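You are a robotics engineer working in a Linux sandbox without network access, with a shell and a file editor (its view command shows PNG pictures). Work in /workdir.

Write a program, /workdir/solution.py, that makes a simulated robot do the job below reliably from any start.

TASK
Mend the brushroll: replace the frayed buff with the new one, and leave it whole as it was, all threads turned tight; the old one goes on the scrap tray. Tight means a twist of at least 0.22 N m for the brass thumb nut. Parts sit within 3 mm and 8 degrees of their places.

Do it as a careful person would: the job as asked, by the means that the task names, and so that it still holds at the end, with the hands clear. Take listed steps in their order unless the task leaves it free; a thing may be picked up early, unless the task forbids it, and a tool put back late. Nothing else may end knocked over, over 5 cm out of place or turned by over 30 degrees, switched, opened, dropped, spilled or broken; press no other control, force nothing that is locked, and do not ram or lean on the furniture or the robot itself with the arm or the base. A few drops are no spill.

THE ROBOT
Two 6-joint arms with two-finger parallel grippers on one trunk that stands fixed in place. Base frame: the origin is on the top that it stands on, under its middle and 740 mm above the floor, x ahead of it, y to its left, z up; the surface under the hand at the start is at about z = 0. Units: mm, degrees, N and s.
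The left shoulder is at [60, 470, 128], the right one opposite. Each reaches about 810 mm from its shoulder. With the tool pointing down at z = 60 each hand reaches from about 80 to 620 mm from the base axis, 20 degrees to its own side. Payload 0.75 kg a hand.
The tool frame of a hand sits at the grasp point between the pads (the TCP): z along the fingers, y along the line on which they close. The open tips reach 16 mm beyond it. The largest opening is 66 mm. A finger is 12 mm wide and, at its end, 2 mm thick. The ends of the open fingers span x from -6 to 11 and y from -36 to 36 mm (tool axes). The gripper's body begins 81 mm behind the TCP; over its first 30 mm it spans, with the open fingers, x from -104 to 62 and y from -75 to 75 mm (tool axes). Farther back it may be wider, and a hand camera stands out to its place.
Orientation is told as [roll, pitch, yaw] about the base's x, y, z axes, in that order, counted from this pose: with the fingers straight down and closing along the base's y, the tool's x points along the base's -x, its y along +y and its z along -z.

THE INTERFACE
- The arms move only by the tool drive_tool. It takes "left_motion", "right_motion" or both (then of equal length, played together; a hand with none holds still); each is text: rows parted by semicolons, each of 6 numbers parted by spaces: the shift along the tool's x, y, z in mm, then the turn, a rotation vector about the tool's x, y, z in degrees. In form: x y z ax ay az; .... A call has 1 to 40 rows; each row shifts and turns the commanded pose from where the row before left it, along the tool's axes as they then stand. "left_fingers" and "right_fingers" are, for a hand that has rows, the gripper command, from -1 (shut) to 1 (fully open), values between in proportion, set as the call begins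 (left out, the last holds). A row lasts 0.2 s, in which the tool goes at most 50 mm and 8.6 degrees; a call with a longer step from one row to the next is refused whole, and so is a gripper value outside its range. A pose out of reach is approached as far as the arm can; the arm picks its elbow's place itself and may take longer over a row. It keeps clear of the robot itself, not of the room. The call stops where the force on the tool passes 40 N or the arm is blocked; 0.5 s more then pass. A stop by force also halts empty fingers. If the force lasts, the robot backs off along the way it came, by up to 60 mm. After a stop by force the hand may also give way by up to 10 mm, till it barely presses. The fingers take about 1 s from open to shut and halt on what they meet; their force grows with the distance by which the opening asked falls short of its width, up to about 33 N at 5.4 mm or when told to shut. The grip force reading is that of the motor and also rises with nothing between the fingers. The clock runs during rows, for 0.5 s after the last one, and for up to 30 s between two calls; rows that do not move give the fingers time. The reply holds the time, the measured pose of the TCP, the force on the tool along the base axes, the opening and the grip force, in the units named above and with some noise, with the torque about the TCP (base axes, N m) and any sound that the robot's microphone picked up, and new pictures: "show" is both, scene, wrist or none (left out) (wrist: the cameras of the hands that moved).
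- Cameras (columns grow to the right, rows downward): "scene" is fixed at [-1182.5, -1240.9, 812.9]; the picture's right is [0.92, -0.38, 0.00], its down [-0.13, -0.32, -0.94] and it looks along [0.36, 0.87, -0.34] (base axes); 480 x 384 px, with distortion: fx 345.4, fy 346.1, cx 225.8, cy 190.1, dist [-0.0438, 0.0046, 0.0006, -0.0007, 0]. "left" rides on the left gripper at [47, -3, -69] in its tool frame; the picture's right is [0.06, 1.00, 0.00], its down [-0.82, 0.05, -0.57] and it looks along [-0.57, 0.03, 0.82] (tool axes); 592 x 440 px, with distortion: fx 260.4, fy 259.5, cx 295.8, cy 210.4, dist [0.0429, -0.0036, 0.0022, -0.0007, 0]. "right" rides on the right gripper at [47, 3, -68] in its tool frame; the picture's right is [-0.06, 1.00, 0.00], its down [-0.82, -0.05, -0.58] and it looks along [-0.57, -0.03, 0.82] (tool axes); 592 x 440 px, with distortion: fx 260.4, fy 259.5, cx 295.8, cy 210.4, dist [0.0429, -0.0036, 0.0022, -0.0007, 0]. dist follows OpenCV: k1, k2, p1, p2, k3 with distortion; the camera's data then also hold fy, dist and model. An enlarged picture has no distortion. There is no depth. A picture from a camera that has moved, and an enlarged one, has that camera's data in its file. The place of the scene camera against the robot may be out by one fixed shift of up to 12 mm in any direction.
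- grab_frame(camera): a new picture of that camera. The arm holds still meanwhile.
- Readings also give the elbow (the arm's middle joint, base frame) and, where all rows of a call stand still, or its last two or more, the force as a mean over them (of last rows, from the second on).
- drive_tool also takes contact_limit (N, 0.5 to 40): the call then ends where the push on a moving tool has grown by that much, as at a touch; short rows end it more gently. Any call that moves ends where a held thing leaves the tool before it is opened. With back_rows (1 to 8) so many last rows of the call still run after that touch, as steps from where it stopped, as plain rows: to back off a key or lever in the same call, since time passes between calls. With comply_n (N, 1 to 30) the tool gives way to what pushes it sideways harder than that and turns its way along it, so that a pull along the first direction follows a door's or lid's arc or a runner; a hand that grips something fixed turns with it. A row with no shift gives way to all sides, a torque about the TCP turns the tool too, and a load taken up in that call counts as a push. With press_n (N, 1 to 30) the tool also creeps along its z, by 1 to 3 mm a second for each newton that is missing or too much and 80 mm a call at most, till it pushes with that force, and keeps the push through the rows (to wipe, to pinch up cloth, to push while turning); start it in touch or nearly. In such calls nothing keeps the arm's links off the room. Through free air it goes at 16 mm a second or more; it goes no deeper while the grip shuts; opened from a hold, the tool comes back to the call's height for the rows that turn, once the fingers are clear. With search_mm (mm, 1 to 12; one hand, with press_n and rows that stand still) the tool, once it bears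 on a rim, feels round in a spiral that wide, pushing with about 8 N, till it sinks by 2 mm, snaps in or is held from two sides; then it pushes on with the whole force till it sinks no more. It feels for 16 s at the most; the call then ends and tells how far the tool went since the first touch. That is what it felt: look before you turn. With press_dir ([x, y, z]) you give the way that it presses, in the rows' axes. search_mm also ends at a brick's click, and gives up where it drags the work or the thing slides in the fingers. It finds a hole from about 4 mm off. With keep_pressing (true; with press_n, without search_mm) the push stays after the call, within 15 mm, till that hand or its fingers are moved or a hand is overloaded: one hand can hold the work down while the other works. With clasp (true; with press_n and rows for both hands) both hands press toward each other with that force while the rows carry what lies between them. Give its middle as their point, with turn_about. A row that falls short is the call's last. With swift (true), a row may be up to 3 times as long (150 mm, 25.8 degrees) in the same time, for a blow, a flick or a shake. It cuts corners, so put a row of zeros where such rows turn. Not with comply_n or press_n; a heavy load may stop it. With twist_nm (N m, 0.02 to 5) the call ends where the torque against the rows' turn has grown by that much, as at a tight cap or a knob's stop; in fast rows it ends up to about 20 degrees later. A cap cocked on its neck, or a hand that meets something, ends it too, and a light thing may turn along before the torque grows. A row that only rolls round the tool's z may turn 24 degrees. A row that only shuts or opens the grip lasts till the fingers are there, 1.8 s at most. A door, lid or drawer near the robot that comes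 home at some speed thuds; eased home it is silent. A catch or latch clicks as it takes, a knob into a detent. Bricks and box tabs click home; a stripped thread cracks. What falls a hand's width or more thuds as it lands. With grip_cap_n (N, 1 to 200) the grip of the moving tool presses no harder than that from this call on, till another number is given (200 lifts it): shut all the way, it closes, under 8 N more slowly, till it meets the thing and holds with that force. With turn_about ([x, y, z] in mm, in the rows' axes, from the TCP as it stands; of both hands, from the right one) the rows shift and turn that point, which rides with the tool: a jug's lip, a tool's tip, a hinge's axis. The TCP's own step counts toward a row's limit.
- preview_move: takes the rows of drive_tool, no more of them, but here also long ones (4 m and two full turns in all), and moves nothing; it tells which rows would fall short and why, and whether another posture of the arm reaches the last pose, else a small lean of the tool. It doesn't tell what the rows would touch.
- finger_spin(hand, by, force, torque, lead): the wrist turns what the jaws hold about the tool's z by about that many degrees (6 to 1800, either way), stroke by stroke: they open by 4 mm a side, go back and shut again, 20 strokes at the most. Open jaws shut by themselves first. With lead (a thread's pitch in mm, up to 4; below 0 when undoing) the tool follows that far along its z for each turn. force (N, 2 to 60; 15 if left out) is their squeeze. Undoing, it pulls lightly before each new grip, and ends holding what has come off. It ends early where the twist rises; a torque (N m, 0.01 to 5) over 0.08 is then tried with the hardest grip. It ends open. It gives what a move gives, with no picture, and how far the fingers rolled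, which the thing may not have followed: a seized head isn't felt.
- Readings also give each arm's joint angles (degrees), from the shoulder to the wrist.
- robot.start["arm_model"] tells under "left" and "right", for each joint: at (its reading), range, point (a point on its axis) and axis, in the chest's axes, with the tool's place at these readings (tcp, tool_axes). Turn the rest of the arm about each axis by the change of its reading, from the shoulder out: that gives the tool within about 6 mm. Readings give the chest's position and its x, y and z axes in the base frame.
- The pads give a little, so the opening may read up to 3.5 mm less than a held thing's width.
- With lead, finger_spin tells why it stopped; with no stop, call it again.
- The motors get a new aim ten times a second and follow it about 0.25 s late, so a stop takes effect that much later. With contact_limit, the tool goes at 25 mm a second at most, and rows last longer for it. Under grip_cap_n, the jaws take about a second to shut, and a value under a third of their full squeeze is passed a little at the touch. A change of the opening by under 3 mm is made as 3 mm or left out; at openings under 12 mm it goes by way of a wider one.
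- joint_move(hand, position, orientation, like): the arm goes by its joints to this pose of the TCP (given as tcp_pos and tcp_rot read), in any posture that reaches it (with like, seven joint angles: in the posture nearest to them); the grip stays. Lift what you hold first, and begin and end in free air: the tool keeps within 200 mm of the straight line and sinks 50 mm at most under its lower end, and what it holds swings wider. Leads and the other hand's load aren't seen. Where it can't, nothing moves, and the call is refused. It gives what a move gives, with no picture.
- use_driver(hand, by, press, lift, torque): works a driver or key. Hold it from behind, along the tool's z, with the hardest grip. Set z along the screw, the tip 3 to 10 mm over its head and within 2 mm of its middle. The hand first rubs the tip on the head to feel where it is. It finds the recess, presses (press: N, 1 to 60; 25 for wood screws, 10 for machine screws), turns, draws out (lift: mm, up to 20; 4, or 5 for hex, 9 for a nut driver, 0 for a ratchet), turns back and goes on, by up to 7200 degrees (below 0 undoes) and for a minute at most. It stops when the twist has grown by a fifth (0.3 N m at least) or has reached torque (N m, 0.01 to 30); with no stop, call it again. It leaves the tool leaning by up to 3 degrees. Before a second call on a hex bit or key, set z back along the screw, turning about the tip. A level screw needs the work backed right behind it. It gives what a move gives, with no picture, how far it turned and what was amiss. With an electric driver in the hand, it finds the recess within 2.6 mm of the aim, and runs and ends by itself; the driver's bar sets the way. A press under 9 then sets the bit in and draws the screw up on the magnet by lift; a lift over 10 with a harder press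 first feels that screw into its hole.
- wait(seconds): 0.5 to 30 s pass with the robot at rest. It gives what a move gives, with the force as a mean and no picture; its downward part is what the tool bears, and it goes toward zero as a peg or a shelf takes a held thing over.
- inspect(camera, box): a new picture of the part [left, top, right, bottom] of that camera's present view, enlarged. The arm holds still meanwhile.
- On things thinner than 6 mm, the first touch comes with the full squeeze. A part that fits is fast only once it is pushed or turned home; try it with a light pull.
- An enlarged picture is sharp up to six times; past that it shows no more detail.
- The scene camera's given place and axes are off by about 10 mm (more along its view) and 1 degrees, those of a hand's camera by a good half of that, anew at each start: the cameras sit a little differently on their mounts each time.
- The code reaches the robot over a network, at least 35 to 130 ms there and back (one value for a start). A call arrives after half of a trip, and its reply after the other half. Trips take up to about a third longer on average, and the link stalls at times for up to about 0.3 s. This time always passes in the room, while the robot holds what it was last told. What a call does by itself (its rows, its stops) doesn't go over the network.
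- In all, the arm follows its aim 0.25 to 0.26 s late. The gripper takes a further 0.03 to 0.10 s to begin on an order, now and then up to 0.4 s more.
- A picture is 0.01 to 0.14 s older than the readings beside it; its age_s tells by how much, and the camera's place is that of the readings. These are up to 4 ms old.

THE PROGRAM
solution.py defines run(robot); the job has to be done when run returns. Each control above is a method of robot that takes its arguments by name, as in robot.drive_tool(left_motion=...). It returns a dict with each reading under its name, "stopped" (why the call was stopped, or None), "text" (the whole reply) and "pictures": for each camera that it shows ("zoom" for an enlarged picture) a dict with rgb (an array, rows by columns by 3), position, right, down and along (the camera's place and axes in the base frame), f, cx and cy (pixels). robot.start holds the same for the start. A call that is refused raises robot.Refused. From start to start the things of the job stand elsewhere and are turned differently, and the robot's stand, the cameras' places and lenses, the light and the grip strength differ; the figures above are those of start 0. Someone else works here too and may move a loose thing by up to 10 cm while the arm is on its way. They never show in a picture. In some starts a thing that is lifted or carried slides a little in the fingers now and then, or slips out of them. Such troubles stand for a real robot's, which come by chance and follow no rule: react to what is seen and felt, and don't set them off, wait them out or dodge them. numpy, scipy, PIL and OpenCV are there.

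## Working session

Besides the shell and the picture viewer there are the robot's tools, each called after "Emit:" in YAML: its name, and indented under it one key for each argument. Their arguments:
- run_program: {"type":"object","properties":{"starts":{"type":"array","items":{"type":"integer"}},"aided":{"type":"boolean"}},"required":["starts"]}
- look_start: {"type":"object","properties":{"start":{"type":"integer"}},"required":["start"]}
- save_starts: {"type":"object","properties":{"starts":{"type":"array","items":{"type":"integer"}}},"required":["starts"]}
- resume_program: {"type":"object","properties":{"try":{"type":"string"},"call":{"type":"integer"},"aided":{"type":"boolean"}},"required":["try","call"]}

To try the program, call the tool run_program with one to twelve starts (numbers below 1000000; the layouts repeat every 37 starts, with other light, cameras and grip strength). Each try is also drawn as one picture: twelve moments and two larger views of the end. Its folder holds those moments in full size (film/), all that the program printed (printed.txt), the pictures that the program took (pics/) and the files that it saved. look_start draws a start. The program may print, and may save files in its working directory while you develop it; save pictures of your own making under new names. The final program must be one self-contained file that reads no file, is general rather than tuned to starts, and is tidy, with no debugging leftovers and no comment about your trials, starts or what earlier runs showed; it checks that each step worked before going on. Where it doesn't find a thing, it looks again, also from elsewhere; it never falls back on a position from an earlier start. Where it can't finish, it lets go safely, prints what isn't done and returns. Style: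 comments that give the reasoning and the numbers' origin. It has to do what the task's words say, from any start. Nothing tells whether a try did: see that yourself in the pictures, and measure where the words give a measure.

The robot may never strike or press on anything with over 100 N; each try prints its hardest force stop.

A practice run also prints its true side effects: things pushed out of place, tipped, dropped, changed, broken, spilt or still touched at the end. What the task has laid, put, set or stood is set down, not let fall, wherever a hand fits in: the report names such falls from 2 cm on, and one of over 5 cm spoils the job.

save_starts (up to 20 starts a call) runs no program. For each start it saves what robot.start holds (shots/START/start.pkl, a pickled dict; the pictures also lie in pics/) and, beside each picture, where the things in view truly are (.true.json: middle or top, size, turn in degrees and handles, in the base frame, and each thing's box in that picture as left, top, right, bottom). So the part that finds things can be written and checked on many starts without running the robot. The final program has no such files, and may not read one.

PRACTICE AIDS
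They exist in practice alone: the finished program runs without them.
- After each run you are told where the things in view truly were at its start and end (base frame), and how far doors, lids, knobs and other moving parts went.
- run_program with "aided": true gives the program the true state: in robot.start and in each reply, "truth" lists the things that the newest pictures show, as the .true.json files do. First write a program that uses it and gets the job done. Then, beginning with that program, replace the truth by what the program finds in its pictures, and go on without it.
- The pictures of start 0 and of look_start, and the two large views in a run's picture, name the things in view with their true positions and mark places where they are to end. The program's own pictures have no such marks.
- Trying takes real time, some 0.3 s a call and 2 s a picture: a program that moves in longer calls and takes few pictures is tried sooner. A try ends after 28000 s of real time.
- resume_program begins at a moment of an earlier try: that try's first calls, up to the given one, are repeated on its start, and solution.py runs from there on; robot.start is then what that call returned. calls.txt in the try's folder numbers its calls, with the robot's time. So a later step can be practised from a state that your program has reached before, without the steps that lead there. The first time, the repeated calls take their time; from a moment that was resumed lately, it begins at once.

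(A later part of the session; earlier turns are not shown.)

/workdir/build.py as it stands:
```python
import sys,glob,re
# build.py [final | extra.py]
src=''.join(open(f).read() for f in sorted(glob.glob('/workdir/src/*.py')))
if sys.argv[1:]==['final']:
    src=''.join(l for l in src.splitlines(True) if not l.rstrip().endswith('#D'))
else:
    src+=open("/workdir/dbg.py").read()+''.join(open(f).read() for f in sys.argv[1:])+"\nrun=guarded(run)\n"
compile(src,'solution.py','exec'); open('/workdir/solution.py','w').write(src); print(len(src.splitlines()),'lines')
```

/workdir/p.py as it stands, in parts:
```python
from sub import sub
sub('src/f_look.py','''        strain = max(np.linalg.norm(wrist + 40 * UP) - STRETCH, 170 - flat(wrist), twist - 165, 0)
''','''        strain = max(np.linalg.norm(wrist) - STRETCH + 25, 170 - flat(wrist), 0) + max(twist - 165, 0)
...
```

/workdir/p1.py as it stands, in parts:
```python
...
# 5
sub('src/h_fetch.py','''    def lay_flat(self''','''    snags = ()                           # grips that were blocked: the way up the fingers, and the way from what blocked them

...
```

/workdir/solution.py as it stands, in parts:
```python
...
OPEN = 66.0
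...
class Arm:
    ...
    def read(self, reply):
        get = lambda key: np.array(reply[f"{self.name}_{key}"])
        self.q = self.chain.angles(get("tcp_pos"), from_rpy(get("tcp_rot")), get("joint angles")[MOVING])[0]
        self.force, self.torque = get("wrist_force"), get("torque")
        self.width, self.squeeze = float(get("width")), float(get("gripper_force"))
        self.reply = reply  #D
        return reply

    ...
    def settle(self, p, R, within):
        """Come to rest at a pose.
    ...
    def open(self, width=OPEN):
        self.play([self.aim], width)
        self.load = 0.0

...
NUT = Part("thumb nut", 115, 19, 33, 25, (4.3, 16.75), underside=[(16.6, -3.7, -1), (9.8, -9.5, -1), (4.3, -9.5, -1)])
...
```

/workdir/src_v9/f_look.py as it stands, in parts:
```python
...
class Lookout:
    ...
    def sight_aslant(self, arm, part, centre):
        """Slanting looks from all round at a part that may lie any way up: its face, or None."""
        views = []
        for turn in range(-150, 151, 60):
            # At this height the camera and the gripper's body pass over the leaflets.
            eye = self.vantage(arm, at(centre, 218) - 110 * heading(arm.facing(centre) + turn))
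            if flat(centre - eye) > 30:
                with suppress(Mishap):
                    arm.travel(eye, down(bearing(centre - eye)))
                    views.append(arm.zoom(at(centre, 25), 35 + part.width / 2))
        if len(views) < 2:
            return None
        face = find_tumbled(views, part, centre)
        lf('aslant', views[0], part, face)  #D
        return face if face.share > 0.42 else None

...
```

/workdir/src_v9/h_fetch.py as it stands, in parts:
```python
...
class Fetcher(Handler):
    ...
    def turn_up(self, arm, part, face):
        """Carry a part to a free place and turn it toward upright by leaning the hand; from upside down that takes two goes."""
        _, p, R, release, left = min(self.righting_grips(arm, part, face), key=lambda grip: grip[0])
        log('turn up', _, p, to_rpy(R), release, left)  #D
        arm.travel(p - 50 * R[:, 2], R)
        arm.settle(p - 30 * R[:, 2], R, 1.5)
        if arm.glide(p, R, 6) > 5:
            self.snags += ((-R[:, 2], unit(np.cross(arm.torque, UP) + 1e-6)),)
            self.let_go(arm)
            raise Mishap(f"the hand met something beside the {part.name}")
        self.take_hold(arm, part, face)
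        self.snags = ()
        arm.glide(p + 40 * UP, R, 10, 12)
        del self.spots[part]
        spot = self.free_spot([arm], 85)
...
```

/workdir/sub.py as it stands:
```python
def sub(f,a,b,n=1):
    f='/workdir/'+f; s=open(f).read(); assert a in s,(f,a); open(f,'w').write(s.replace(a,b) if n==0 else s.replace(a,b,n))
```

```bash
cd /workdir; ./lg 053_start3 'stroke\|waited\|TRUE\|glide\|settled' | sed -n '/DROPPED/,/READY/p' | grep -v "y0 side.*\|xxxx" | cut -c1-120 | head -40;  ./lg 053_start3 'stroke\|waited\|TRUE\|glide\|settled' | sed -n '/DROPPED/,/READY/p' | grep "aslant" | cut -c1-110; grep "outlines" runs/053_start3/log.txt | head -3 | sed 's/  */ /g; s/ 21.45//g'; grep STOPPED runs/053_start3/log.txt | cut -c1-250
```

```text
DROPPED ([436.0, -101.0, 16.0], -171.0, 90)
outlines [178. -46. 19.] blobs [ -74. -108. 21.45] [122. 34. 21.45] [ 280. -524. 21.45] [124. -36. 21.45] [ 344. -440. 2
turn up 956.9649267922211 [436.82 -98.22 27.88] [ 0. 0. 98.34] 40 -49.763700242636816
STOPPED c198 t=408 r [444.7 -89.0 184.6] [-8.1 -3.9 99.4] F [-4.4 -4.8 -2.6] Tz 0.03 w 66.0 0.1 stopped in row 27 (right
MISHAP the right arm was stopped on its way
 SEE sight v054 thumb nut [429.4 -105.8 22.8] n [-0.02 -0.08 1. ] share 0.38 score 0.24 y1 side 10.8
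outlines [176. -52. 19.] blobs [222. -32. 21.45] [ -74. -110. 21.45] [ 434. -100. 21.45] [ 346. -436. 21.45] [106. -48. 
calib 0.12945641170139482 3435 [ 1.05 0.28 0.4 -3.26 -0.93 1.35 -4.46 6.77 2.82 0.02 -0.16 -0.24] [-0.53 -0.1 -0.27 1.84
stand [172. -40. 0.] tray [ 208. -242. 0.]
outlines [178. -56. 19.] blobs [ -72. -112. 21.45] [ 424. -100. 21.45] [ 404. -520. 21.45] [ 334. -440. 21.45] [306. 438
 TEXT c279 right hand out of reach, approached as far as the arm can: row 8 (row 8: the arm would meet the robot's body;
STOPPED c279 t=603 r [25.3 -88.6 204.7] [-0.2 1.1 128.6] F [-0.1 4.7 1.8] Tz 0.02 w 66.0 0.2 
 SEE sight v092 thumb nut [419.4 -527.1 16.4] n [-0.02 -0.11 0.99] share 0.16 score 0.22 y1 side -2.3
 SEE sight v093 thumb nut [419.5 -524.7 16.0] n [-0.11 -0.09 0.99] share 0.20 score 0.20 y1 side -2.2
 SEE sight v109 thumb nut [315.5 450.9 16.7] n [-0.03 -0.16 0.99] share 0.31 score 0.16 y1 side -1.5
outlines [430. 596. 19.] [312. 574. 19.] [178. -56. 19.] blobs [ -72. -112. 21.45] [ 428. -100. 21.45] [302. 478. 21.45]
 SEE sight v155 thumb nut [300.6 476.9 32.4] n [-0.01 0.01 1. ] share 0.15 score 0.14 y1 side 3.2
 SEE sight v156 thumb nut [315.7 460.5 24.9] n [-0.19 -0.2 0.96] share 0.33 score 0.14 y1 side 1.3
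 SEE sight v164 thumb nut [414.2 466.1 19.6] n [0.04 0.02 1. ] share 0.23 score 0.17 y1 side -43.5
 SEE sight v187 thumb nut [433.3 -104.4 24.9] n [0.1 0.08 0.99] share 0.39 score 0.24 y1 side 10.8
outlines [172. -54. 19.] blobs [222. -32. 21.45] [ -74. -110. 21.45] [ 432. -100. 21.45] [ 340. -434. 21.45] [108. -48. 
calib 0.13423478149695026 3263 [ 1.04 0.32 0.34 -3.27 -0.89 1.37 -4.38 6.84 2.85 0.02 -0.17 -0.24] [-0.57 -0.04 -0.29 1.
stand [174. -40. 0.] tray [ 208. -242. 0.]
outlines [178. -58. 19.] [232. 396. 19.] blobs [ -72. -112. 21.45] [ 428. -100. 21.45] [ 334. -438. 21.45] [ 404. -520. 
 SEE sight v249 thumb nut [430.3 -528.8 9.0] n [-0. -0.01 1. ] share 0.19 score 0.21 y1 side -4.5
 SEE sight v250 thumb nut [428.4 -525.8 16.1] n [-0.21 -0.13 0.97] share 0.17 score 0.20 y1 side -2.3
 SEE sight v258 thumb nut [313.0 450.0 23.2] n [-0.03 -0.33 0.94] share 0.36 score 0.15 y1 side 2.1
outlines [430. 596. 19.] [312. 574. 19.] [178. -58. 19.] blobs [ -72. -112. 21.45] [ 428. -102. 21.45] [302. 488. 21.45]
READY ([436.0, -101.0, 16.0], -171.0, 90)
DROPPED ([436.0, -101.0, 16.0], -171.0, 90)
outlines blobs [ 428. -106. 21.45] [ 276. -544. 21.45] [ -82. -280. 21.45] [ 234. -304. 21.45] [ 36. -70. 21.45] [ 310. 
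calib 0.12758571954047856 3560 [ 1.03 0.29 0.41 -3.29 -0.97 1.35 -4.47 6.89 2.66 0.04 -0.15 -0.24] [-0.59 -0.04 -0.23 1.
stand [174. -40. 0.] tray [ 208. -242. 0.]
outlines blobs [ 422. -102. 21.45] [ -82. -280. 21.45] [ 292. -554. 21.45] [ 408. -472. 21.45] [304. 454. 21.45] [154. -
 SEE sight v894 thumb nut [321.8 466.7 24.4] n [-0.3 -0. 0.96] share 0.23 score 0.14 y1 side -1.9
 SEE sight v895 thumb nut [324.6 450.5 15.1] n [ 0.05 -0.09 0.99] share 0.28 score 0.17 y1 side -1.2
outlines [430. 596. 19.] [312. 574. 19.] blobs [ 422. -100. 21.45] [304. 474. 21.45] [ -82. -280. 21.45] [390. 480. 21.4
READY ([436.0, -101.0, 16.0], -171.0, 90)
DROPPED ([436.0, -101.0, 16.0], -171.0, 90)
outlines blobs [ 428. -108. 21.45] [ -82. -278. 21.45] [ 274. -544. 21.45] [ 234. -304. 21.45] [ 28. -72. 21.45] [ 262. 
 SEE aslant v026 thumb nut [347.1 -112.2 14.2] n [ 0.95 -0.11 0.3 ] share 0.04 score 0.00 y0 side 0.0
 SEE aslant v039 thumb nut [224.9 -28.3 29.2] n [-0.96 -0.24 0.1 ] share 0.10 score 0.00 y0 side 0.0
 SEE aslant v047 thumb nut [435.4 -88.8 17.9] n [-0.15 0.99 0. ] share 0.57 score 0.00 y0 side 0.0
 SEE aslant v055 thumb nut [446.0 -37.7 -8.8] n [-0.9 0.07 -0.42] share -0.07 score 0.00 y0 side 0.0
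 SEE aslant v068 thumb nut [456.8 -139.4 -10.2] n [-0.9 0.11 -0.43] share -0.04 score 0.00 y0 side 0.0
 SEE aslant v094 thumb nut [404.4 -493.8 13.4] n [-0.91 0.13 -0.4 ] share 0.01 score 0.00 y0 side 0.0
 SEE aslant v102 thumb nut [329.6 -473.5 34.0] n [-0.14 -0.95 -0.27] share 0.12 score 0.00 y0 side 0.0
 SEE aslant v110 thumb nut [330.4 460.4 25.6] n [ 0.95 -0.17 0.27] share 0.16 score 0.00 y0 side 0.0
 SEE aslant v118 thumb nut [411.0 382.0 31.2] n [1. 0.02 0.09] share 0.06 score 0.00 y0 side 0.0
 SEE aslant v141 thumb nut [468.5 572.6 35.8] n [ 0.88 -0.06 0.48] share -0.05 score 0.00 y0 side 0.0
 SEE aslant v149 thumb nut [311.2 573.3 33.2] n [-0.03 -0.07 1. ] share 0.29 score 0.00 y0 side 0.0
 SEE aslant v157 thumb nut [329.5 462.6 23.7] n [ 0.96 -0.05 0.26] share 0.14 score 0.00 y0 side 0.0
 SEE aslant v165 thumb nut [418.9 457.6 19.9] n [ 0.98 -0.06 -0.18] share 0.03 score 0.00 y0 side 0.0
 SEE aslant v173 thumb nut [133.4 -366.7 12.3] n [ 0.61 0.64 -0.46] share 0.01 score 0.00 y0 side 0.0
 SEE aslant v180 thumb nut [181.4 -277.2 42.6] n [-0.47 -0.82 0.32] share -0.08 score 0.00 y0 side 0.0
 SEE aslant v188 thumb nut [458.8 -42.8 -7.2] n [ 0.92 -0.08 0.38] share -0.06 score 0.00 y0 side 0.0
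 SEE aslant v201 thumb nut [451.5 -118.5 2.8] n [-0.87 0.13 -0.47] share -0.00 score 0.00 y0 side 0.0
 SEE aslant v227 thumb nut [214.6 396.9 20.1] n [-1. 0.05 0.02] share -0.01 score 0.00 y0 side 0.0
 SEE aslant v235 thumb nut [-104.9 -77.5 -15.7] n [ 0.74 -0.04 -0.67] share -0.05 score 0.00 y0 side 0.0
 SEE aslant v243 thumb nut [328.7 -467.3 39.2] n [-0.16 -0.95 0.26] share 0.07 score 0.00 y0 side 0.0
 SEE aslant v251 thumb nut [426.6 -493.0 3.9] n [ 0.87 -0.08 0.48] share -0.03 score 0.00 y0 side 0.0
 SEE aslant v259 thumb nut [330.6 460.6 25.7] n [ 0.95 -0.15 0.27] share 0.16 score 0.00 y0 side 0.0
 SEE aslant v267 thumb nut [163.4 -102.3 22.4] n [0.12 0.98 0.15] share 0.10 score 0.00 y0 side 0.0
 SEE aslant v291 thumb nut [425.3 594.6 28.4] n [ 0.05 -0.18 0.98] share 0.42 score 0.00 y0 side 0.0
 SEE aslant v817 thumb nut [203.5 -406.3 35.4] n [-1. -0.02 0.09] share 0.02 score 0.00 y0 side 0.0
 SEE aslant v830 thumb nut [245.6 -291.7 24.1] n [ 0.85 -0.5 0.17] share -0.01 score 0.00 y0 side 0.0
 SEE aslant v838 thumb nut [323.2 -467.9 24.6] n [-0.13 0.45 0.88] share 0.21 score 0.00 y0 side 0.0
 SEE aslant v864 thumb nut [458.1 -135.8 -12.3] n [-0.92 0.1 -0.39] share -0.05 score 0.00 y0 side 0.0
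 SEE aslant v872 thumb nut [-106.1 -249.3 53.2] n [-0.64 0.04 0.76] share -0.05 score 0.00 y0 side 0.0
 SEE aslant v880 thumb nut [274.1 -558.3 5.5] n [-0.02 -0.93 -0.36] share 0.01 score 0.00 y0 side 0.0
 SEE aslant v888 thumb nut [428.5 -469.3 5.4] n [-0.95 0.09 -0.31] share -0.10 score 0.00 y0 side 0.0
 SEE aslant v896 thumb nut [330.3 461.3 25.8] n [ 0.96 -0.1 0.27] share 0.16 score 0.00 y0 side 0.0
 SEE aslant v920 thumb nut [425.3 594.7 28.4] n [ 0.04 -0.2 0.98] share 0.43 score 0.00 y0 side 0.0
 SEE aslant v1067 thumb nut [201.5 -408.6 32.0] n [-1. -0.05 0.08] share 0.04 score 0.00 y0 side 0.0
 SEE aslant v1080 thumb nut [249.9 -282.7 25.1] n [ 0.85 -0.5 0.17] share 0.01 score 0.00 y0 side 0.0
 SEE aslant v1088 thumb nut [331.4 -468.9 25.5] n [ 0.13 0.88 -0.47] share 0.06 score 0.00 y0 side 0.0
 SEE aslant v1114 thumb nut [465.8 -131.5 3.5] n [ 0.85 -0.1 0.51] share -0.04 score 0.00 y0 side 0.0
 SEE aslant v1122 thumb nut [-113.9 -250.1 47.8] n [-0.64 0.05 0.77] share -0.05 score 0.00 y0 side 0.0
 SEE aslant v1130 thumb nut [271.0 -558.2 7.8] n [ 0.04 -0.94 -0.33] share 0.03 score 0.00 y0 side 0.0
 SEE aslant v1138 thumb nut [434.2 -452.1 -6.5] n [-0.94 0.11 -0.33] share 0.03 score 0.00 y0 side 0.0
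 SEE aslant v1146 thumb nut [164.2 -100.4 15.6] n [0.19 0.97 0.17] share 0.11 score 0.00 y0 side 0.0
 SEE aslant v1170 thumb nut [468.3 569.7 36.6] n [ 0.88 -0.05 0.47] share -0.03 score 0.00 y0 side 0.0
 SEE aslant v1178 thumb nut [310.9 573.0 33.0] n [-0.01 -0.09 1. ] share 0.28 score 0.00 y0 side 0.0
 SEE aslant v1186 thumb nut [329.9 461.9 24.6] n [ 0.96 -0.01 0.27] share 0.15 score 0.00 y0 side 0.0
 SEE aslant v1194 thumb nut [418.8 460.5 21.6] n [ 0.98 -0.07 -0.19] share 0.02 score 0.00 y0 side 0.0
 SEE aslant v1202 thumb nut [186.2 -280.2 41.9] n [-0.47 -0.82 0.32] share -0.06 score 0.00 y0 side 0.0
 SEE aslant v1210 thumb nut [217.7 -401.5 27.9] n [ 1. -0.04 -0.02] share 0.03 score 0.00 y0 side 0.0
 SEE aslant v1223 thumb nut [245.6 -291.5 24.4] n [ 0.87 -0.47 0.17] share -0.07 score 0.00 y0 side 0.0
 SEE aslant v1231 thumb nut [321.7 -468.0 24.1] n [0.1 0.33 0.94] share 0.20 score 0.00 y0 side 0.0
 SEE aslant v1257 thumb nut [431.7 -75.2 38.9] n [-0.94 0.03 -0.35] share -0.01 score 0.00 y0 side 0.0
 SEE aslant v1265 thumb nut [-113.2 -249.3 48.3] n [-0.64 -0.01 0.77] share -0.03 score 0.00 y0 side 0.0
 SEE aslant v1273 thumb nut [272.5 -558.6 6.3] n [-0.04 -0.93 -0.37] share 0.01 score 0.00 y0 side 0.0
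 SEE aslant v1281 thumb nut [434.6 -449.1 -6.8] n [-0.94 0.09 -0.33] share 0.02 score 0.00 y0 side 0.0
 SEE aslant v1289 thumb nut [150.3 -86.8 20.3] n [ 0.4 0.84 -0.36] share 0.13 score 0.00 y0 side 0.0
 SEE aslant v1313 thumb nut [466.5 573.8 40.4] n [ 0.88 -0.07 0.47] share -0.06 score 0.00 y0 side 0.0
 SEE aslant v1321 thumb nut [311.0 572.9 33.1] n [-0.04 -0.09 1. ] share 0.29 score 0.00 y0 side 0.0
 SEE aslant v1329 thumb nut [329.9 459.5 24.1] n [ 0.96 -0.03 0.26] share 0.20 score 0.00 y0 side 0.0
 SEE aslant v1337 thumb nut [418.8 462.7 20.0] n [ 0.98 -0.08 -0.19] share 0.03 score 0.00 y0 side 0.0
 SEE aslant v1345 thumb nut [178.8 -275.2 26.0] n [-0.53 -0.74 0.41] share -0.04 score 0.00 y0 side 0.0
outlines [178. -46. 19.] blobs [ -74. -108.] [122. 34.] [ 280. -524.] [124. -36.] [ 344. -440.] [216. -40.] [ -76. -214.] [420. -98.] [398. 328.] [ 304. -568.]
outlines [176. -52. 19.] blobs [222. -32.] [ -74. -110.] [ 434. -100.] [ 346. -436.] [106. -48.] [148. -18.] [ 336. -514.] [226. 76.] [ 404. -520.] [ 222. -182.]
outlines [178. -56. 19.] blobs [ -72. -112.] [ 424. -100.] [ 404. -520.] [ 334. -440.] [306. 438.] [166. -18.] [380. 348.] [380. 580.] [ 110. -350.]
STOPPED c198 t=408 r [444.7 -89.0 184.6] [-8.1 -3.9 99.4] F [-4.4 -4.8 -2.6] Tz 0.03 w 66.0 0.1 lag [0.0 0.0 0.0 0.0 0.0 0.0] stopped in row 27 (right hand): the force on the tool passed its limit at 46 N (the readings are from after the stop); the c
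STOPPED c279 t=603 r [25.3 -88.6 204.7] [-0.2 1.1 128.6] F [-0.1 4.7 1.8] Tz 0.02 w 66.0 0.2 lag [0.0 0.0 0.0 0.0 0.0 0.0]  
```

```bash
cd /workdir && python - <<'E'
from sub import sub
sub('src/f_look.py','''        return face if face.share > 0.42 else None''','''        return face if face.share > (0.5 if part is NUT else 0.42) else None      # a candle's top is much like the nut's''')
sub('src/h_fetch.py','''        arm.settle(p - 30 * R[:, 2], R, 1.5)
''','''        arm.open(min(part.width + 14, OPEN))                  # it may have rolled up against something
        arm.settle(p - 30 * R[:, 2], R, 1.5)
''')
E
rm -f runs/053_start3/v*.pkl runs/053_start3/replies.pkl; rm -rf runs/053_start3/pics
python build.py final && cp solution.py final_2.py && rm -rf src_v9 && cp -r src src_v9 && cat > chk.py <<'E'
import ast,builtins
t=ast.parse(open('/workdir/solution.py').read())
defs=set(dir(builtins)); used=set(); attrs=set(); funcs=set()
for n in ast.walk(t):
    if isinstance(n,(ast.FunctionDef,ast.ClassDef)): defs.add(n.name); funcs.add(n.name)
    if isinstance(n,ast.arg): defs.add(n.arg)
    if isinstance(n,ast.alias): defs.add(n.asname or n.name); funcs.add(n.asname or n.name)
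    if isinstance(n,ast.ExceptHandler) and n.name: defs.add(n.name)
    if isinstance(n,ast.Name): (defs if isinstance(n.ctx,ast.Store) else used).add(n.id)
    if isinstance(n,ast.Attribute): attrs.add(n.attr)
print('undefined',used-defs,'unused',funcs-used-attrs)
E
python chk.py; grep -n "open(\|pickle\|#D\|log(" solution.py | grep -v "arm.open\|np.log\|def open\|self.open"
```

```text
1545 lines
undefined set() unused {'run', '__init__'}
```

Emit:
run_program:
  starts: [300,301,302,303,304,305,306,307,308,309,310,311]

```text
start 300: the program ran to its end; ended at 761 s after 479 calls; force stops 0; side effects: none; picture: runs/054_start300/film.png
truly, at the start (base frame, mm): brushroll stand middle [193.0, -90.0, 65.0], turned -89.0 degrees; black bristle ring middle [193.0, -90.0, 40.0], turned -89.0 degrees; black bristle ring middle [193.0, -90.0, 58.0], turned -89.0 degrees; buff middle [159.0, 35.0, 9.0], turned -81.0 degrees; tan bristle ring middle [193.0, -90.0, 94.0], turned -89.0 degrees; clamping flange middle [193.0, -90.0, 109.0], turned -89.0 degrees; brass thumb nut middle [193.0, -90.0, 124.0], turned -89.0 degrees; frayed buff middle [193.0, -90.0, 76.0], turned -89.0 degrees; scrap tray middle [367.0, -98.0, 12.0], turned -93.0 degrees; fir cut-out middle [259.0, 457.0, 59.0], turned -87.0 degrees; forest cut-out middle [346.0, 432.0, 58.0], turned -87.0 degrees; shortbread middle [371.0, -468.0, 10.0], turned -2.0 degrees; flameless candle middle [351.0, 603.0, 23.0], turned -87.0 degrees; forest scene leaflet middle [503.0, 641.0, 133.0], turned -87.0 degrees; slotted scene base middle [220.0, 625.0, 15.0], turned -87.0 degrees; gift box leaflet middle [558.0, -302.0, 133.0], turned 93.0 degrees
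truly, at the end (base frame, mm): brushroll stand middle [193.0, -90.0, 65.0], turned -89.0 degrees; black bristle ring middle [193.0, -90.0, 40.0], turned -89.0 degrees; black bristle ring middle [193.0, -90.0, 58.0], turned -89.0 degrees; buff middle [193.0, -89.0, 76.0], turned -89.0 degrees; tan bristle ring middle [194.0, -89.0, 94.0], turned -89.0 degrees; clamping flange middle [193.0, -90.0, 109.0], turned -89.0 degrees; brass thumb nut middle [193.0, -90.0, 124.0], turned -96.0 degrees; frayed buff middle [370.0, -95.0, 13.0], turned -89.0 degrees; scrap tray middle [367.0, -98.0, 12.0], turned -93.0 degrees; fir cut-out middle [259.0, 457.0, 59.0], turned -87.0 degrees; forest cut-out middle [346.0, 432.0, 58.0], turned -87.0 degrees; shortbread middle [371.0, -468.0, 10.0], turned -2.0 degrees; slotted scene base middle [220.0, 625.0, 15.0], turned -87.0 degrees; gift box leaflet middle [558.0, -302.0, 133.0], turned 93.0 degrees; brushroll leaflet middle [543.0, 200.0, 133.0], turned -83.0 degrees; forest scene leaflet middle [503.0, 641.0, 133.0], turned -87.0 degrees
truly, parts that move: green gift box right front ear turns from 90 (shut) to 0 (open) degrees: -0 at the start, -0 to -0 on the way, -0 at the end; green gift box right side turns from 90 (shut) to 0 (open) degrees: 0 at the start, 0 to 0 on the way, 0 at the end
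Looking again: the hand felt its load go.
Looking again: the hand felt its load go.
The thumb nut was tightened to 0.45 N m.
The brushroll has its new buff, the nut is tight, and the frayed buff is on the scrap tray.

start 301: the program ran to its end; ended at 752 s after 473 calls; force stops 0; side effects: none; picture: runs/054_start301/film.png
truly, at the start (base frame, mm): brushroll stand middle [155.0, 127.0, 65.0], turned -108.0 degrees; tan bristle ring middle [155.0, 127.0, 94.0], turned -108.0 degrees; frayed buff middle [155.0, 127.0, 76.0], turned -108.0 degrees; scrap tray middle [230.0, -74.0, 12.0], turned 136.0 degrees; fir cut-out middle [290.0, 471.0, 59.0], turned -86.0 degrees; forest cut-out middle [377.0, 447.0, 58.0], turned -86.0 degrees; moose cut-out middle [209.0, 412.0, 41.0], turned -86.0 degrees; flameless candle middle [380.0, 617.0, 23.0], turned -86.0 degrees; slotted scene base middle [248.0, 638.0, 15.0], turned -86.0 degrees; forest scene leaflet middle [531.0, 658.0, 133.0], turned -86.0 degrees; shortbread middle [414.0, -453.0, 10.0], turned -1.0 degrees; brushroll leaflet middle [541.0, 206.0, 133.0], turned -91.0 degrees; gift box leaflet middle [599.0, -284.0, 133.0], turned 94.0 degrees
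truly, at the end (base frame, mm): brushroll stand middle [154.0, 127.0, 65.0], turned -109.0 degrees; black bristle ring middle [155.0, 127.0, 40.0], turned -109.0 degrees; black bristle ring middle [155.0, 127.0, 58.0], turned -109.0 degrees; buff middle [155.0, 127.0, 76.0], turned -108.0 degrees; tan bristle ring middle [155.0, 126.0, 94.0], turned -109.0 degrees; clamping flange middle [154.0, 127.0, 109.0], turned -110.0 degrees; brass thumb nut middle [154.0, 127.0, 124.0], turned -152.0 degrees; frayed buff middle [231.0, -75.0, 13.0], turned -73.0 degrees; scrap tray middle [230.0, -74.0, 12.0], turned 136.0 degrees; moose cut-out middle [209.0, 412.0, 41.0], turned -86.0 degrees; fir cut-out middle [290.0, 471.0, 59.0], turned -86.0 degrees; forest cut-out middle [377.0, 447.0, 58.0], turned -86.0 degrees; shortbread middle [414.0, -453.0, 10.0], turned -1.0 degrees; slotted scene base middle [248.0, 638.0, 15.0], turned -86.0 degrees; flameless candle middle [380.0, 617.0, 23.0], turned -86.0 degrees; brushroll leaflet middle [541.0, 206.0, 133.0], turned -91.0 degrees
Looking again: the thumb nut has been moved.
The thumb nut was tightened to 0.55 N m.
The brushroll has its new buff, the nut is tight, and the frayed buff is on the scrap tray.

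start 302: the program ran to its end; ended at 745 s after 495 calls; force stops 0; side effects: none; picture: runs/054_start302/film.png
truly, at the start (base frame, mm): brushroll stand middle [296.0, 63.0, 65.0], turned -71.0 degrees; black bristle ring middle [296.0, 63.0, 40.0], turned -71.0 degrees; black bristle ring middle [296.0, 63.0, 58.0], turned -71.0 degrees; buff middle [382.0, 188.0, 9.0], turned -89.0 degrees; tan bristle ring middle [296.0, 63.0, 94.0], turned -71.0 degrees; clamping flange middle [296.0, 63.0, 109.0], turned -71.0 degrees; brass thumb nut middle [296.0, 63.0, 124.0], turned -71.0 degrees; frayed buff middle [296.0, 63.0, 76.0], turned -71.0 degrees; scrap tray middle [220.0, -285.0, 12.0], turned -144.0 degrees; brushroll leaflet middle [532.0, 173.0, 133.0], turned -86.0 degrees; gift box leaflet middle [591.0, -287.0, 133.0], turned 94.0 degrees; forest cut-out middle [370.0, 444.0, 58.0], turned -86.0 degrees; fir cut-out middle [284.0, 468.0, 59.0], turned -86.0 degrees; shortbread middle [406.0, -456.0, 10.0], turned -1.0 degrees
truly, at the end (base frame, mm): brushroll stand middle [294.0, 64.0, 65.0], turned -72.0 degrees; black bristle ring middle [295.0, 64.0, 40.0], turned -72.0 degrees; black bristle ring middle [294.0, 64.0, 58.0], turned -72.0 degrees; buff middle [294.0, 64.0, 76.0], turned 17.0 degrees; tan bristle ring middle [295.0, 64.0, 94.0], turned -73.0 degrees; clamping flange middle [295.0, 64.0, 109.0], turned -73.0 degrees; brass thumb nut middle [294.0, 64.0, 124.0], turned -77.0 degrees; frayed buff middle [221.0, -284.0, 13.0], turned -133.0 degrees; scrap tray middle [220.0, -286.0, 12.0], turned -144.0 degrees; fir cut-out middle [284.0, 468.0, 59.0], turned -86.0 degrees; forest cut-out middle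 [370.0, 444.0, 58.0], turned -86.0 degrees; shortbread middle [406.0, -456.0, 10.0], turned -1.0 degrees; slotted scene base middle [242.0, 635.0, 15.0], turned -86.0 degrees; flameless candle middle [374.0, 615.0, 23.0], turned -86.0 degrees; brushroll leaflet middle [532.0, 173.0, 133.0], turned -86.0 degrees; gift box leaflet middle [591.0, -287.0, 133.0], turned 94.0 degrees
The thumb nut was tightened to 0.38 N m.
The brushroll has its new buff, the nut is tight, and the frayed buff is on the scrap tray.

start 303: the program ran to its end; ended at 759 s after 500 calls; force stops 0; side effects: none; picture: runs/054_start303/film.png
truly, at the start (base frame, mm): brushroll stand middle [298.0, -68.0, 65.0], turned -46.0 degrees; black bristle ring middle [298.0, -68.0, 40.0], turned -46.0 degrees; black bristle ring middle [298.0, -68.0, 58.0], turned -46.0 degrees; buff middle [360.0, 33.0, 9.0], turned -75.0 degrees; tan bristle ring middle [298.0, -68.0, 94.0], turned -46.0 degrees; clamping flange middle [298.0, -68.0, 109.0], turned -46.0 degrees; brass thumb nut middle [298.0, -68.0, 124.0], turned -46.0 degrees; frayed buff middle [298.0, -68.0, 76.0], turned -46.0 degrees; scrap tray middle [76.0, -182.0, 12.0], turned 148.0 degrees; brushroll leaflet middle [539.0, 49.0, 133.0], turned -97.0 degrees; gift box leaflet middle [535.0, -435.0, 133.0], turned 85.0 degrees; moose cut-out middle [265.0, 316.0, 41.0], turned -95.0 degrees; shortbread middle [325.0, -571.0, 10.0], turned -10.0 degrees; forest cut-out middle [436.0, 322.0, 58.0], turned -95.0 degrees; fir cut-out middle [354.0, 360.0, 59.0], turned -95.0 degrees; green gift box right front ear middle [689.0, -220.0, 2.0], turned to -0.0 degrees (shut 90.0, open 0.0)
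truly, at the end (base frame, mm): brushroll stand middle [298.0, -69.0, 65.0], turned -47.0 degrees; black bristle ring middle [298.0, -69.0, 40.0], turned -47.0 degrees; black bristle ring middle [298.0, -69.0, 58.0], turned -47.0 degrees; buff middle [298.0, -69.0, 76.0], turned 134.0 degrees; tan bristle ring middle [298.0, -69.0, 94.0], turned -46.0 degrees; clamping flange middle [299.0, -69.0, 109.0], turned -46.0 degrees; brass thumb nut middle [298.0, -69.0, 124.0], turned -43.0 degrees; frayed buff middle [78.0, -178.0, 13.0], turned -2.0 degrees; scrap tray middle [75.0, -181.0, 12.0], turned 147.0 degrees; moose cut-out middle [265.0, 316.0, 41.0], turned -95.0 degrees; fir cut-out middle [354.0, 360.0, 59.0], turned -95.0 degrees; forest cut-out middle [436.0, 322.0, 58.0], turned -95.0 degrees; slotted scene base middle [340.0, 532.0, 15.0], turned -95.0 degrees; shortbread middle [325.0, -571.0, 10.0], turned -10.0 degrees; gift box leaflet middle [535.0, -435.0, 133.0], turned 85.0 degrees
truly, parts that move: green gift box right front ear turns from 90 (shut) to 0 (open) degrees: -0 at the start, -0 to -0 on the way, -0 at the end
The thumb nut was tightened to 0.43 N m.
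The brushroll has its new buff, the nut is tight, and the frayed buff is on the scrap tray.

start 304: the program ran to its end; ended at 744 s after 482 calls; force stops 0; side effects: none; picture: runs/054_start304/film.png
truly, at the start (base frame, mm): brushroll stand middle [261.0, 62.0, 65.0], turned -11.0 degrees; black bristle ring middle [261.0, 62.0, 40.0], turned -11.0 degrees; black bristle ring middle [261.0, 62.0, 58.0], turned -11.0 degrees; tan bristle ring middle [261.0, 62.0, 94.0], turned -11.0 degrees; clamping flange middle [261.0, 62.0, 109.0], turned -11.0 degrees; brass thumb nut middle [261.0, 62.0, 124.0], turned -11.0 degrees; frayed buff middle [261.0, 62.0, 76.0], turned -11.0 degrees; scrap tray middle [242.0, -286.0, 12.0], turned -176.0 degrees; brushroll leaflet middle [522.0, 124.0, 133.0], turned -88.0 degrees; moose cut-out middle [230.0, 405.0, 41.0], turned -92.0 degrees; forest cut-out middle [401.0, 421.0, 58.0], turned -92.0 degrees; gift box leaflet middle [543.0, -330.0, 133.0], turned 88.0 degrees; fir cut-out middle [317.0, 454.0, 59.0], turned -92.0 degrees; shortbread middle [341.0, -477.0, 10.0], turned -7.0 degrees; green gift box right front ear middle [684.0, -105.0, 2.0], turned to -0.0 degrees (shut 90.0, open 0.0)
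truly, at the end (base frame, mm): brushroll stand middle [261.0, 62.0, 65.0], turned -11.0 degrees; black bristle ring middle [261.0, 62.0, 40.0], turned -11.0 degrees; black bristle ring middle [261.0, 62.0, 58.0], turned -11.0 degrees; buff middle [261.0, 61.0, 76.0], turned 79.0 degrees; tan bristle ring middle [261.0, 62.0, 94.0], turned -11.0 degrees; clamping flange middle [261.0, 61.0, 109.0], turned -11.0 degrees; brass thumb nut middle [261.0, 62.0, 124.0], turned -7.0 degrees; frayed buff middle [246.0, -286.0, 13.0], turned 46.0 degrees; scrap tray middle [245.0, -289.0, 12.0], turned -176.0 degrees; moose cut-out middle [230.0, 405.0, 41.0], turned -92.0 degrees; fir cut-out middle [317.0, 454.0, 59.0], turned -92.0 degrees; forest cut-out middle [401.0, 421.0, 58.0], turned -92.0 degrees; shortbread middle [341.0, -477.0, 10.0], turned -7.0 degrees; slotted scene base middle [293.0, 625.0, 15.0], turned -92.0 degrees; gift box leaflet middle [543.0, -330.0, 133.0], turned 88.0 degrees; brushroll leaflet middle [522.0, 124.0, 133.0], turned -88.0 degrees
truly, parts that move: green gift box right front ear turns from 90 (shut) to 0 (open) degrees: -0 at the start, -0 to -0 on the way, -0 at the end
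The thumb nut was tightened to 0.51 N m.
The brushroll has its new buff, the nut is tight, and the frayed buff is on the scrap tray.

start 305: the program ran to its end; ended at 1047 s after 600 calls; force stops 1, the hardest at 40 N; side effects: none; picture: runs/054_start305/film.png
truly, at the start (base frame, mm): brushroll stand middle [215.0, 5.0, 66.0], turned -66.0 degrees; black bristle ring middle [215.0, 5.0, 41.0], turned -66.0 degrees; black bristle ring middle [215.0, 5.0, 59.0], turned -66.0 degrees; buff middle [221.0, 84.0, 11.0], turned -86.0 degrees; tan bristle ring middle [215.0, 4.0, 95.0], turned -66.0 degrees; clamping flange middle [215.0, 4.0, 110.0], turned -66.0 degrees; brass thumb nut middle [215.0, 4.0, 126.0], turned -66.0 degrees; frayed buff middle [215.0, 5.0, 77.0], turned -66.0 degrees; scrap tray middle [314.0, -220.0, 12.0], turned -49.0 degrees; brushroll leaflet middle [508.0, 136.0, 133.0], turned -90.0 degrees; gift box leaflet middle [577.0, -316.0, 133.0], turned 91.0 degrees; shortbread middle [382.0, -473.0, 10.0], turned -4.0 degrees; moose cut-out middle [231.0, 404.0, 41.0], turned -89.0 degrees; forest cut-out middle [401.0, 428.0, 58.0], turned -89.0 degrees; fir cut-out middle [316.0, 457.0, 59.0], turned -89.0 degrees
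truly, at the end (base frame, mm): brushroll stand middle [209.0, 28.0, 65.0], turned -61.0 degrees; black bristle ring middle [209.0, 28.0, 40.0], turned -62.0 degrees; black bristle ring middle [209.0, 28.0, 58.0], turned -62.0 degrees; buff middle [209.0, 28.0, 76.0], turned 119.0 degrees; tan bristle ring middle [209.0, 28.0, 94.0], turned -61.0 degrees; clamping flange middle [209.0, 28.0, 109.0], turned -63.0 degrees; brass thumb nut middle [209.0, 28.0, 124.0], turned -73.0 degrees; frayed buff middle [313.0, -219.0, 13.0], turned -136.0 degrees; scrap tray middle [314.0, -220.0, 12.0], turned -49.0 degrees; moose cut-out middle [231.0, 404.0, 41.0], turned -89.0 degrees; forest cut-out middle [401.0, 428.0, 58.0], turned -89.0 degrees; shortbread middle [382.0, -473.0, 10.0], turned -4.0 degrees; slotted scene base middle [284.0, 627.0, 15.0], turned -89.0 degrees; gift box leaflet middle [577.0, -316.0, 133.0], turned 91.0 degrees; brushroll leaflet middle [508.0, 136.0, 133.0], turned -90.0 degrees
The thumb nut was tightened to 0.52 N m.
The brushroll has its new buff, the nut is tight, and the frayed buff is on the scrap tray.

start 306: the program ran to its end; ended at 759 s after 493 calls; force stops 0; side effects: none; picture: runs/054_start306/film.png
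truly, at the start (base frame, mm): brushroll stand middle [213.0, 170.0, 65.0], turned -162.0 degrees; black bristle ring middle [213.0, 170.0, 40.0], turned -162.0 degrees; black bristle ring middle [213.0, 170.0, 58.0], turned -162.0 degrees; buff middle [350.0, 143.0, 9.0], turned -110.0 degrees; tan bristle ring middle [213.0, 170.0, 94.0], turned -162.0 degrees; clamping flange middle [213.0, 170.0, 109.0], turned -162.0 degrees; frayed buff middle [213.0, 170.0, 76.0], turned -162.0 degrees; scrap tray middle [202.0, -94.0, 12.0], turned 54.0 degrees; shortbread middle [294.0, -476.0, 10.0], turned -11.0 degrees; moose cut-out middle [250.0, 412.0, 41.0], turned -96.0 degrees; fir cut-out middle [340.0, 455.0, 59.0], turned -96.0 degrees; gift box leaflet middle [506.0, -344.0, 133.0], turned 84.0 degrees; forest cut-out middle [421.0, 415.0, 58.0], turned -96.0 degrees; brushroll leaflet middle [523.0, 107.0, 133.0], turned -97.0 degrees
truly, at the end (base frame, mm): brushroll stand middle [213.0, 170.0, 65.0], turned -162.0 degrees; black bristle ring middle [213.0, 170.0, 40.0], turned -162.0 degrees; black bristle ring middle [213.0, 170.0, 58.0], turned -162.0 degrees; buff middle [213.0, 170.0, 76.0], turned -72.0 degrees; tan bristle ring middle [213.0, 170.0, 94.0], turned -162.0 degrees; clamping flange middle [213.0, 170.0, 109.0], turned -162.0 degrees; brass thumb nut middle [213.0, 170.0, 124.0], turned -164.0 degrees; frayed buff middle [202.0, -90.0, 13.0], turned 159.0 degrees; scrap tray middle [205.0, -95.0, 12.0], turned 54.0 degrees; moose cut-out middle [250.0, 412.0, 41.0], turned -96.0 degrees; shortbread middle [294.0, -476.0, 10.0], turned -11.0 degrees; forest cut-out middle [421.0, 415.0, 58.0], turned -96.0 degrees; gift box leaflet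 middle [506.0, -344.0, 133.0], turned 84.0 degrees; slotted scene base middle [330.0, 627.0, 15.0], turned -96.0 degrees; brushroll leaflet middle [523.0, 107.0, 133.0], turned -97.0 degrees
Looking again: the hand felt its load go.
Looking again: the hand felt its load go.
The thumb nut was tightened to 0.38 N m.
The brushroll has its new buff, the nut is tight, and the frayed buff is on the scrap tray.

start 307: the program ran to its end; ended at 2435 s after 1038 calls; force stops 0; side effects: none; picture: runs/054_start307/film.png
truly, at the start (base frame, mm): brushroll stand middle [249.0, 141.0, 66.0], turned -102.0 degrees; black bristle ring middle [248.0, 141.0, 42.0], turned -102.0 degrees; black bristle ring middle [249.0, 141.0, 60.0], turned -102.0 degrees; tan bristle ring middle [249.0, 141.0, 96.0], turned -102.0 degrees; clamping flange middle [250.0, 141.0, 111.0], turned -102.0 degrees; brass thumb nut middle [250.0, 140.0, 126.0], turned -102.0 degrees; frayed buff middle [249.0, 141.0, 78.0], turned -102.0 degrees; scrap tray middle [188.0, -167.0, 12.0], turned 176.0 degrees; fir cut-out middle [340.0, 444.0, 59.0], turned -96.0 degrees; forest cut-out middle [422.0, 405.0, 58.0], turned -96.0 degrees; brushroll leaflet middle [533.0, 101.0, 133.0], turned -91.0 degrees; flameless candle middle [454.0, 573.0, 23.0], turned -96.0 degrees; slotted scene base middle [327.0, 616.0, 15.0], turned -96.0 degrees; forest scene leaflet middle [610.0, 588.0, 133.0], turned -96.0 degrees; gift box leaflet middle [517.0, -353.0, 133.0], turned 84.0 degrees
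truly, at the end (base frame, mm): brushroll stand middle [250.0, 139.0, 65.0], turned -101.0 degrees; black bristle ring middle [250.0, 139.0, 40.0], turned -102.0 degrees; black bristle ring middle [250.0, 139.0, 58.0], turned -102.0 degrees; buff middle [250.0, 139.0, 76.0], turned -12.0 degrees; tan bristle ring middle [251.0, 139.0, 94.0], turned -101.0 degrees; clamping flange middle [251.0, 139.0, 109.0], turned -100.0 degrees; brass thumb nut middle [250.0, 139.0, 124.0], turned -95.0 degrees; frayed buff middle [191.0, -166.0, 13.0], turned -114.0 degrees; scrap tray middle [188.0, -167.0, 12.0], turned 176.0 degrees; fir cut-out middle [340.0, 444.0, 59.0], turned -96.0 degrees; shortbread middle [306.0, -488.0, 10.0], turned -11.0 degrees; forest cut-out middle [422.0, 405.0, 58.0], turned -96.0 degrees; gift box leaflet middle [517.0, -353.0, 133.0], turned 84.0 degrees; slotted scene base middle [327.0, 616.0, 15.0], turned -96.0 degrees; flameless candle middle [454.0, 573.0, 23.0], turned -96.0 degrees
Looking again: the hand felt its load go.
The thumb nut was tightened to 0.55 N m.
The brushroll has its new buff, the nut is tight, and the frayed buff is on the scrap tray.

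start 308: the program ran to its end; ended at 1511 s after 822 calls; force stops 0; side effects: none; picture: runs/054_start308/film.png
truly, at the start (base frame, mm): brushroll stand middle [220.0, 49.0, 65.0], turned -108.0 degrees; black bristle ring middle [220.0, 49.0, 40.0], turned -108.0 degrees; black bristle ring middle [220.0, 49.0, 58.0], turned -108.0 degrees; buff middle [151.0, 276.0, 27.0], turned 176.0 degrees; tan bristle ring middle [220.0, 49.0, 94.0], turned -108.0 degrees; clamping flange middle [220.0, 49.0, 109.0], turned -108.0 degrees; brass thumb nut middle [220.0, 49.0, 124.0], turned -108.0 degrees; frayed buff middle [220.0, 49.0, 76.0], turned -108.0 degrees; scrap tray middle [222.0, -226.0, 12.0], turned 130.0 degrees; brushroll leaflet middle [516.0, 67.0, 133.0], turned -84.0 degrees; forest cut-out middle [384.0, 360.0, 58.0], turned -89.0 degrees; moose cut-out middle [214.0, 335.0, 41.0], turned -89.0 degrees; fir cut-out middle [299.0, 389.0, 59.0], turned -89.0 degrees
truly, at the end (base frame, mm): brushroll stand middle [220.0, 49.0, 65.0], turned -108.0 degrees; black bristle ring middle [220.0, 50.0, 40.0], turned -108.0 degrees; black bristle ring middle [220.0, 50.0, 58.0], turned -108.0 degrees; buff middle [220.0, 50.0, 76.0], turned -18.0 degrees; tan bristle ring middle [219.0, 49.0, 94.0], turned -108.0 degrees; clamping flange middle [220.0, 49.0, 109.0], turned -108.0 degrees; brass thumb nut middle [220.0, 49.0, 124.0], turned -99.0 degrees; frayed buff middle [223.0, -227.0, 13.0], turned -169.0 degrees; scrap tray middle [222.0, -226.0, 12.0], turned 130.0 degrees; moose cut-out middle [214.0, 335.0, 41.0], turned -89.0 degrees; forest cut-out middle [384.0, 360.0, 58.0], turned -89.0 degrees; slotted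 scene base middle [267.0, 558.0, 15.0], turned -89.0 degrees; shortbread middle [366.0, -541.0, 10.0], turned -4.0 degrees; gift box leaflet middle [561.0, -384.0, 133.0], turned 91.0 degrees; forest scene leaflet middle [551.0, 561.0, 133.0], turned -89.0 degrees
Looking again: the hand felt its load go.
Looking again: the hand felt its load go.
Looking again: the hand felt its load go.
Looking again: the hand felt its load go.
The thumb nut was tightened to 0.51 N m.
The brushroll has its new buff, the nut is tight, and the frayed buff is on the scrap tray.

start 309: the program ran to its end; ended at 747 s after 473 calls; force stops 0; side effects: none; picture: runs/054_start309/film.png
truly, at the start (base frame, mm): brushroll stand middle [184.0, -39.0, 65.0], turned -87.0 degrees; black bristle ring middle [184.0, -39.0, 40.0], turned -87.0 degrees; black bristle ring middle [184.0, -39.0, 58.0], turned -87.0 degrees; buff middle [192.0, 118.0, 9.0], turned -41.0 degrees; tan bristle ring middle [184.0, -39.0, 94.0], turned -87.0 degrees; clamping flange middle [184.0, -39.0, 109.0], turned -87.0 degrees; brass thumb nut middle [184.0, -39.0, 124.0], turned -87.0 degrees; frayed buff middle [184.0, -39.0, 76.0], turned -87.0 degrees; scrap tray middle [356.0, 113.0, 12.0], turned 0.0 degrees; brushroll leaflet middle [563.0, 123.0, 133.0], turned -89.0 degrees; forest cut-out middle [392.0, 421.0, 58.0], turned -89.0 degrees; moose cut-out middle [222.0, 397.0, 41.0], turned -89.0 degrees; fir cut-out middle [306.0, 450.0, 59.0], turned -89.0 degrees; gift box leaflet middle [568.0, -322.0, 133.0], turned 91.0 degrees
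truly, at the end (base frame, mm): brushroll stand middle [184.0, -39.0, 65.0], turned -87.0 degrees; black bristle ring middle [183.0, -39.0, 40.0], turned -87.0 degrees; black bristle ring middle [183.0, -39.0, 58.0], turned -87.0 degrees; buff middle [184.0, -39.0, 76.0], turned -87.0 degrees; tan bristle ring middle [184.0, -39.0, 94.0], turned -87.0 degrees; clamping flange middle [183.0, -39.0, 109.0], turned -87.0 degrees; brass thumb nut middle [184.0, -39.0, 124.0], turned -82.0 degrees; frayed buff middle [356.0, 111.0, 13.0], turned -82.0 degrees; scrap tray middle [356.0, 113.0, 12.0], turned 0.0 degrees; moose cut-out middle [222.0, 397.0, 41.0], turned -89.0 degrees; fir cut-out middle [306.0, 450.0, 59.0], turned -89.0 degrees; forest cut-out middle [392.0, 421.0, 58.0], turned -89.0 degrees; shortbread middle [374.0, -479.0, 10.0], turned -4.0 degrees; slotted scene base middle [275.0, 620.0, 15.0], turned -89.0 degrees; flameless candle middle [405.0, 591.0, 23.0], turned -89.0 degrees; gift box leaflet middle [568.0, -322.0, 133.0], turned 91.0 degrees
Looking again: the flange is not between the fingers.
The thumb nut was tightened to 0.43 N m.
The brushroll has its new buff, the nut is tight, and the frayed buff is on the scrap tray.

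start 310: the program ran to its end; ended at 1466 s after 813 calls; force stops 0; side effects: none; picture: runs/054_start310/film.png
truly, at the start (base frame, mm): brushroll stand middle [199.0, -19.0, 65.0], turned -115.0 degrees; black bristle ring middle [199.0, -19.0, 40.0], turned -115.0 degrees; black bristle ring middle [199.0, -19.0, 58.0], turned -115.0 degrees; buff middle [330.0, 357.0, 43.0], turned 93.0 degrees; tan bristle ring middle [199.0, -19.0, 94.0], turned -115.0 degrees; clamping flange middle [199.0, -19.0, 109.0], turned -115.0 degrees; brass thumb nut middle [199.0, -19.0, 124.0], turned -115.0 degrees; frayed buff middle [199.0, -19.0, 76.0], turned -115.0 degrees; scrap tray middle [345.0, -274.0, 12.0], turned 43.0 degrees; fir cut-out middle [312.0, 371.0, 59.0], turned -92.0 degrees; forest scene leaflet middle [578.0, 532.0, 133.0], turned -92.0 degrees; flameless candle middle [423.0, 507.0, 23.0], turned -92.0 degrees; forest cut-out middle [396.0, 340.0, 58.0], turned -92.0 degrees; gift box leaflet middle [547.0, -412.0, 133.0], turned 88.0 degrees; slotted scene base middle [294.0, 542.0, 15.0], turned -92.0 degrees; moose cut-out middle [232.0, 321.0, 41.0], turned -92.0 degrees
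truly, at the end (base frame, mm): brushroll stand middle [199.0, -20.0, 65.0], turned -115.0 degrees; black bristle ring middle [200.0, -20.0, 40.0], turned -115.0 degrees; black bristle ring middle [200.0, -20.0, 58.0], turned -115.0 degrees; buff middle [199.0, -20.0, 76.0], turned -115.0 degrees; tan bristle ring middle [199.0, -19.0, 94.0], turned -115.0 degrees; clamping flange middle [200.0, -20.0, 109.0], turned -115.0 degrees; brass thumb nut middle [199.0, -20.0, 124.0], turned -114.0 degrees; frayed buff middle [348.0, -274.0, 13.0], turned -86.0 degrees; scrap tray middle [347.0, -273.0, 12.0], turned 43.0 degrees; fir cut-out middle [312.0, 372.0, 59.0], turned -92.0 degrees; moose cut-out middle [232.0, 321.0, 41.0], turned -92.0 degrees; forest cut-out middle [396.0, 340.0, 58.0], turned -92.0 degrees; slotted scene base middle [294.0, 542.0, 15.0], turned -92.0 degrees; shortbread middle [345.0, -561.0, 10.0], turned -7.0 degrees; gift box leaflet middle [547.0, -412.0, 133.0], turned 88.0 degrees; forest scene leaflet middle [578.0, 532.0, 133.0], turned -92.0 degrees
Looking again: the hand felt its load go.
The thumb nut was tightened to 0.49 N m.
The brushroll has its new buff, the nut is tight, and the frayed buff is on the scrap tray.

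start 311: the program ran to its end; ended at 860 s after 553 calls; force stops 0; side effects: none; picture: runs/054_start311/film.png
truly, at the start (base frame, mm): brushroll stand middle [266.0, 76.0, 65.0], turned -82.0 degrees; black bristle ring middle [266.0, 76.0, 40.0], turned -82.0 degrees; black bristle ring middle [266.0, 76.0, 58.0], turned -82.0 degrees; buff middle [282.0, 196.0, 9.0], turned -50.0 degrees; tan bristle ring middle [266.0, 76.0, 94.0], turned -82.0 degrees; clamping flange middle [266.0, 76.0, 109.0], turned -82.0 degrees; brass thumb nut middle [266.0, 76.0, 124.0], turned -82.0 degrees; frayed buff middle [266.0, 76.0, 76.0], turned -82.0 degrees; scrap tray middle [211.0, -130.0, 12.0], turned 4.0 degrees; brushroll leaflet middle [505.0, 137.0, 133.0], turned -83.0 degrees; gift box leaflet middle [549.0, -309.0, 133.0], turned 90.0 degrees; moose cut-out middle [209.0, 413.0, 41.0], turned -90.0 degrees; forest cut-out middle [379.0, 436.0, 58.0], turned -90.0 degrees; fir cut-out middle [294.0, 466.0, 59.0], turned -90.0 degrees; green gift box right front ear middle [682.0, -80.0, 2.0], turned to -0.0 degrees (shut 90.0, open 0.0); shortbread middle [353.0, -464.0, 10.0], turned -5.0 degrees
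truly, at the end (base frame, mm): brushroll stand middle [266.0, 77.0, 65.0], turned -82.0 degrees; black bristle ring middle [266.0, 77.0, 40.0], turned -82.0 degrees; black bristle ring middle [266.0, 76.0, 58.0], turned -82.0 degrees; buff middle [266.0, 77.0, 76.0], turned -172.0 degrees; tan bristle ring middle [266.0, 76.0, 94.0], turned -82.0 degrees; clamping flange middle [266.0, 76.0, 109.0], turned -82.0 degrees; brass thumb nut middle [266.0, 77.0, 124.0], turned -64.0 degrees; frayed buff middle [209.0, -126.0, 13.0], turned -112.0 degrees; scrap tray middle [211.0, -130.0, 12.0], turned 4.0 degrees; moose cut-out middle [209.0, 413.0, 41.0], turned -90.0 degrees; fir cut-out middle [294.0, 466.0, 59.0], turned -90.0 degrees; forest cut-out middle [379.0, 436.0, 58.0], turned -90.0 degrees; shortbread middle [353.0, -464.0, 10.0], turned -5.0 degrees; slotted scene base middle [264.0, 636.0, 15.0], turned -90.0 degrees; gift box leaflet middle [549.0, -309.0, 133.0], turned 90.0 degrees; flameless candle middle [394.0, 606.0, 23.0], turned -90.0 degrees
truly, parts that move: green gift box right front ear turns from 90 (shut) to 0 (open) degrees: -0 at the start, -0 to -0 on the way, -0 at the end
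Looking again: the frayed buff sits badly in the hand.
Looking again: the hand felt its load go.
Looking again: the flange has been moved.
The thumb nut was tightened to 0.54 N m.
The brushroll has its new buff, the nut is tight, and the frayed buff is on the scrap tray.
```

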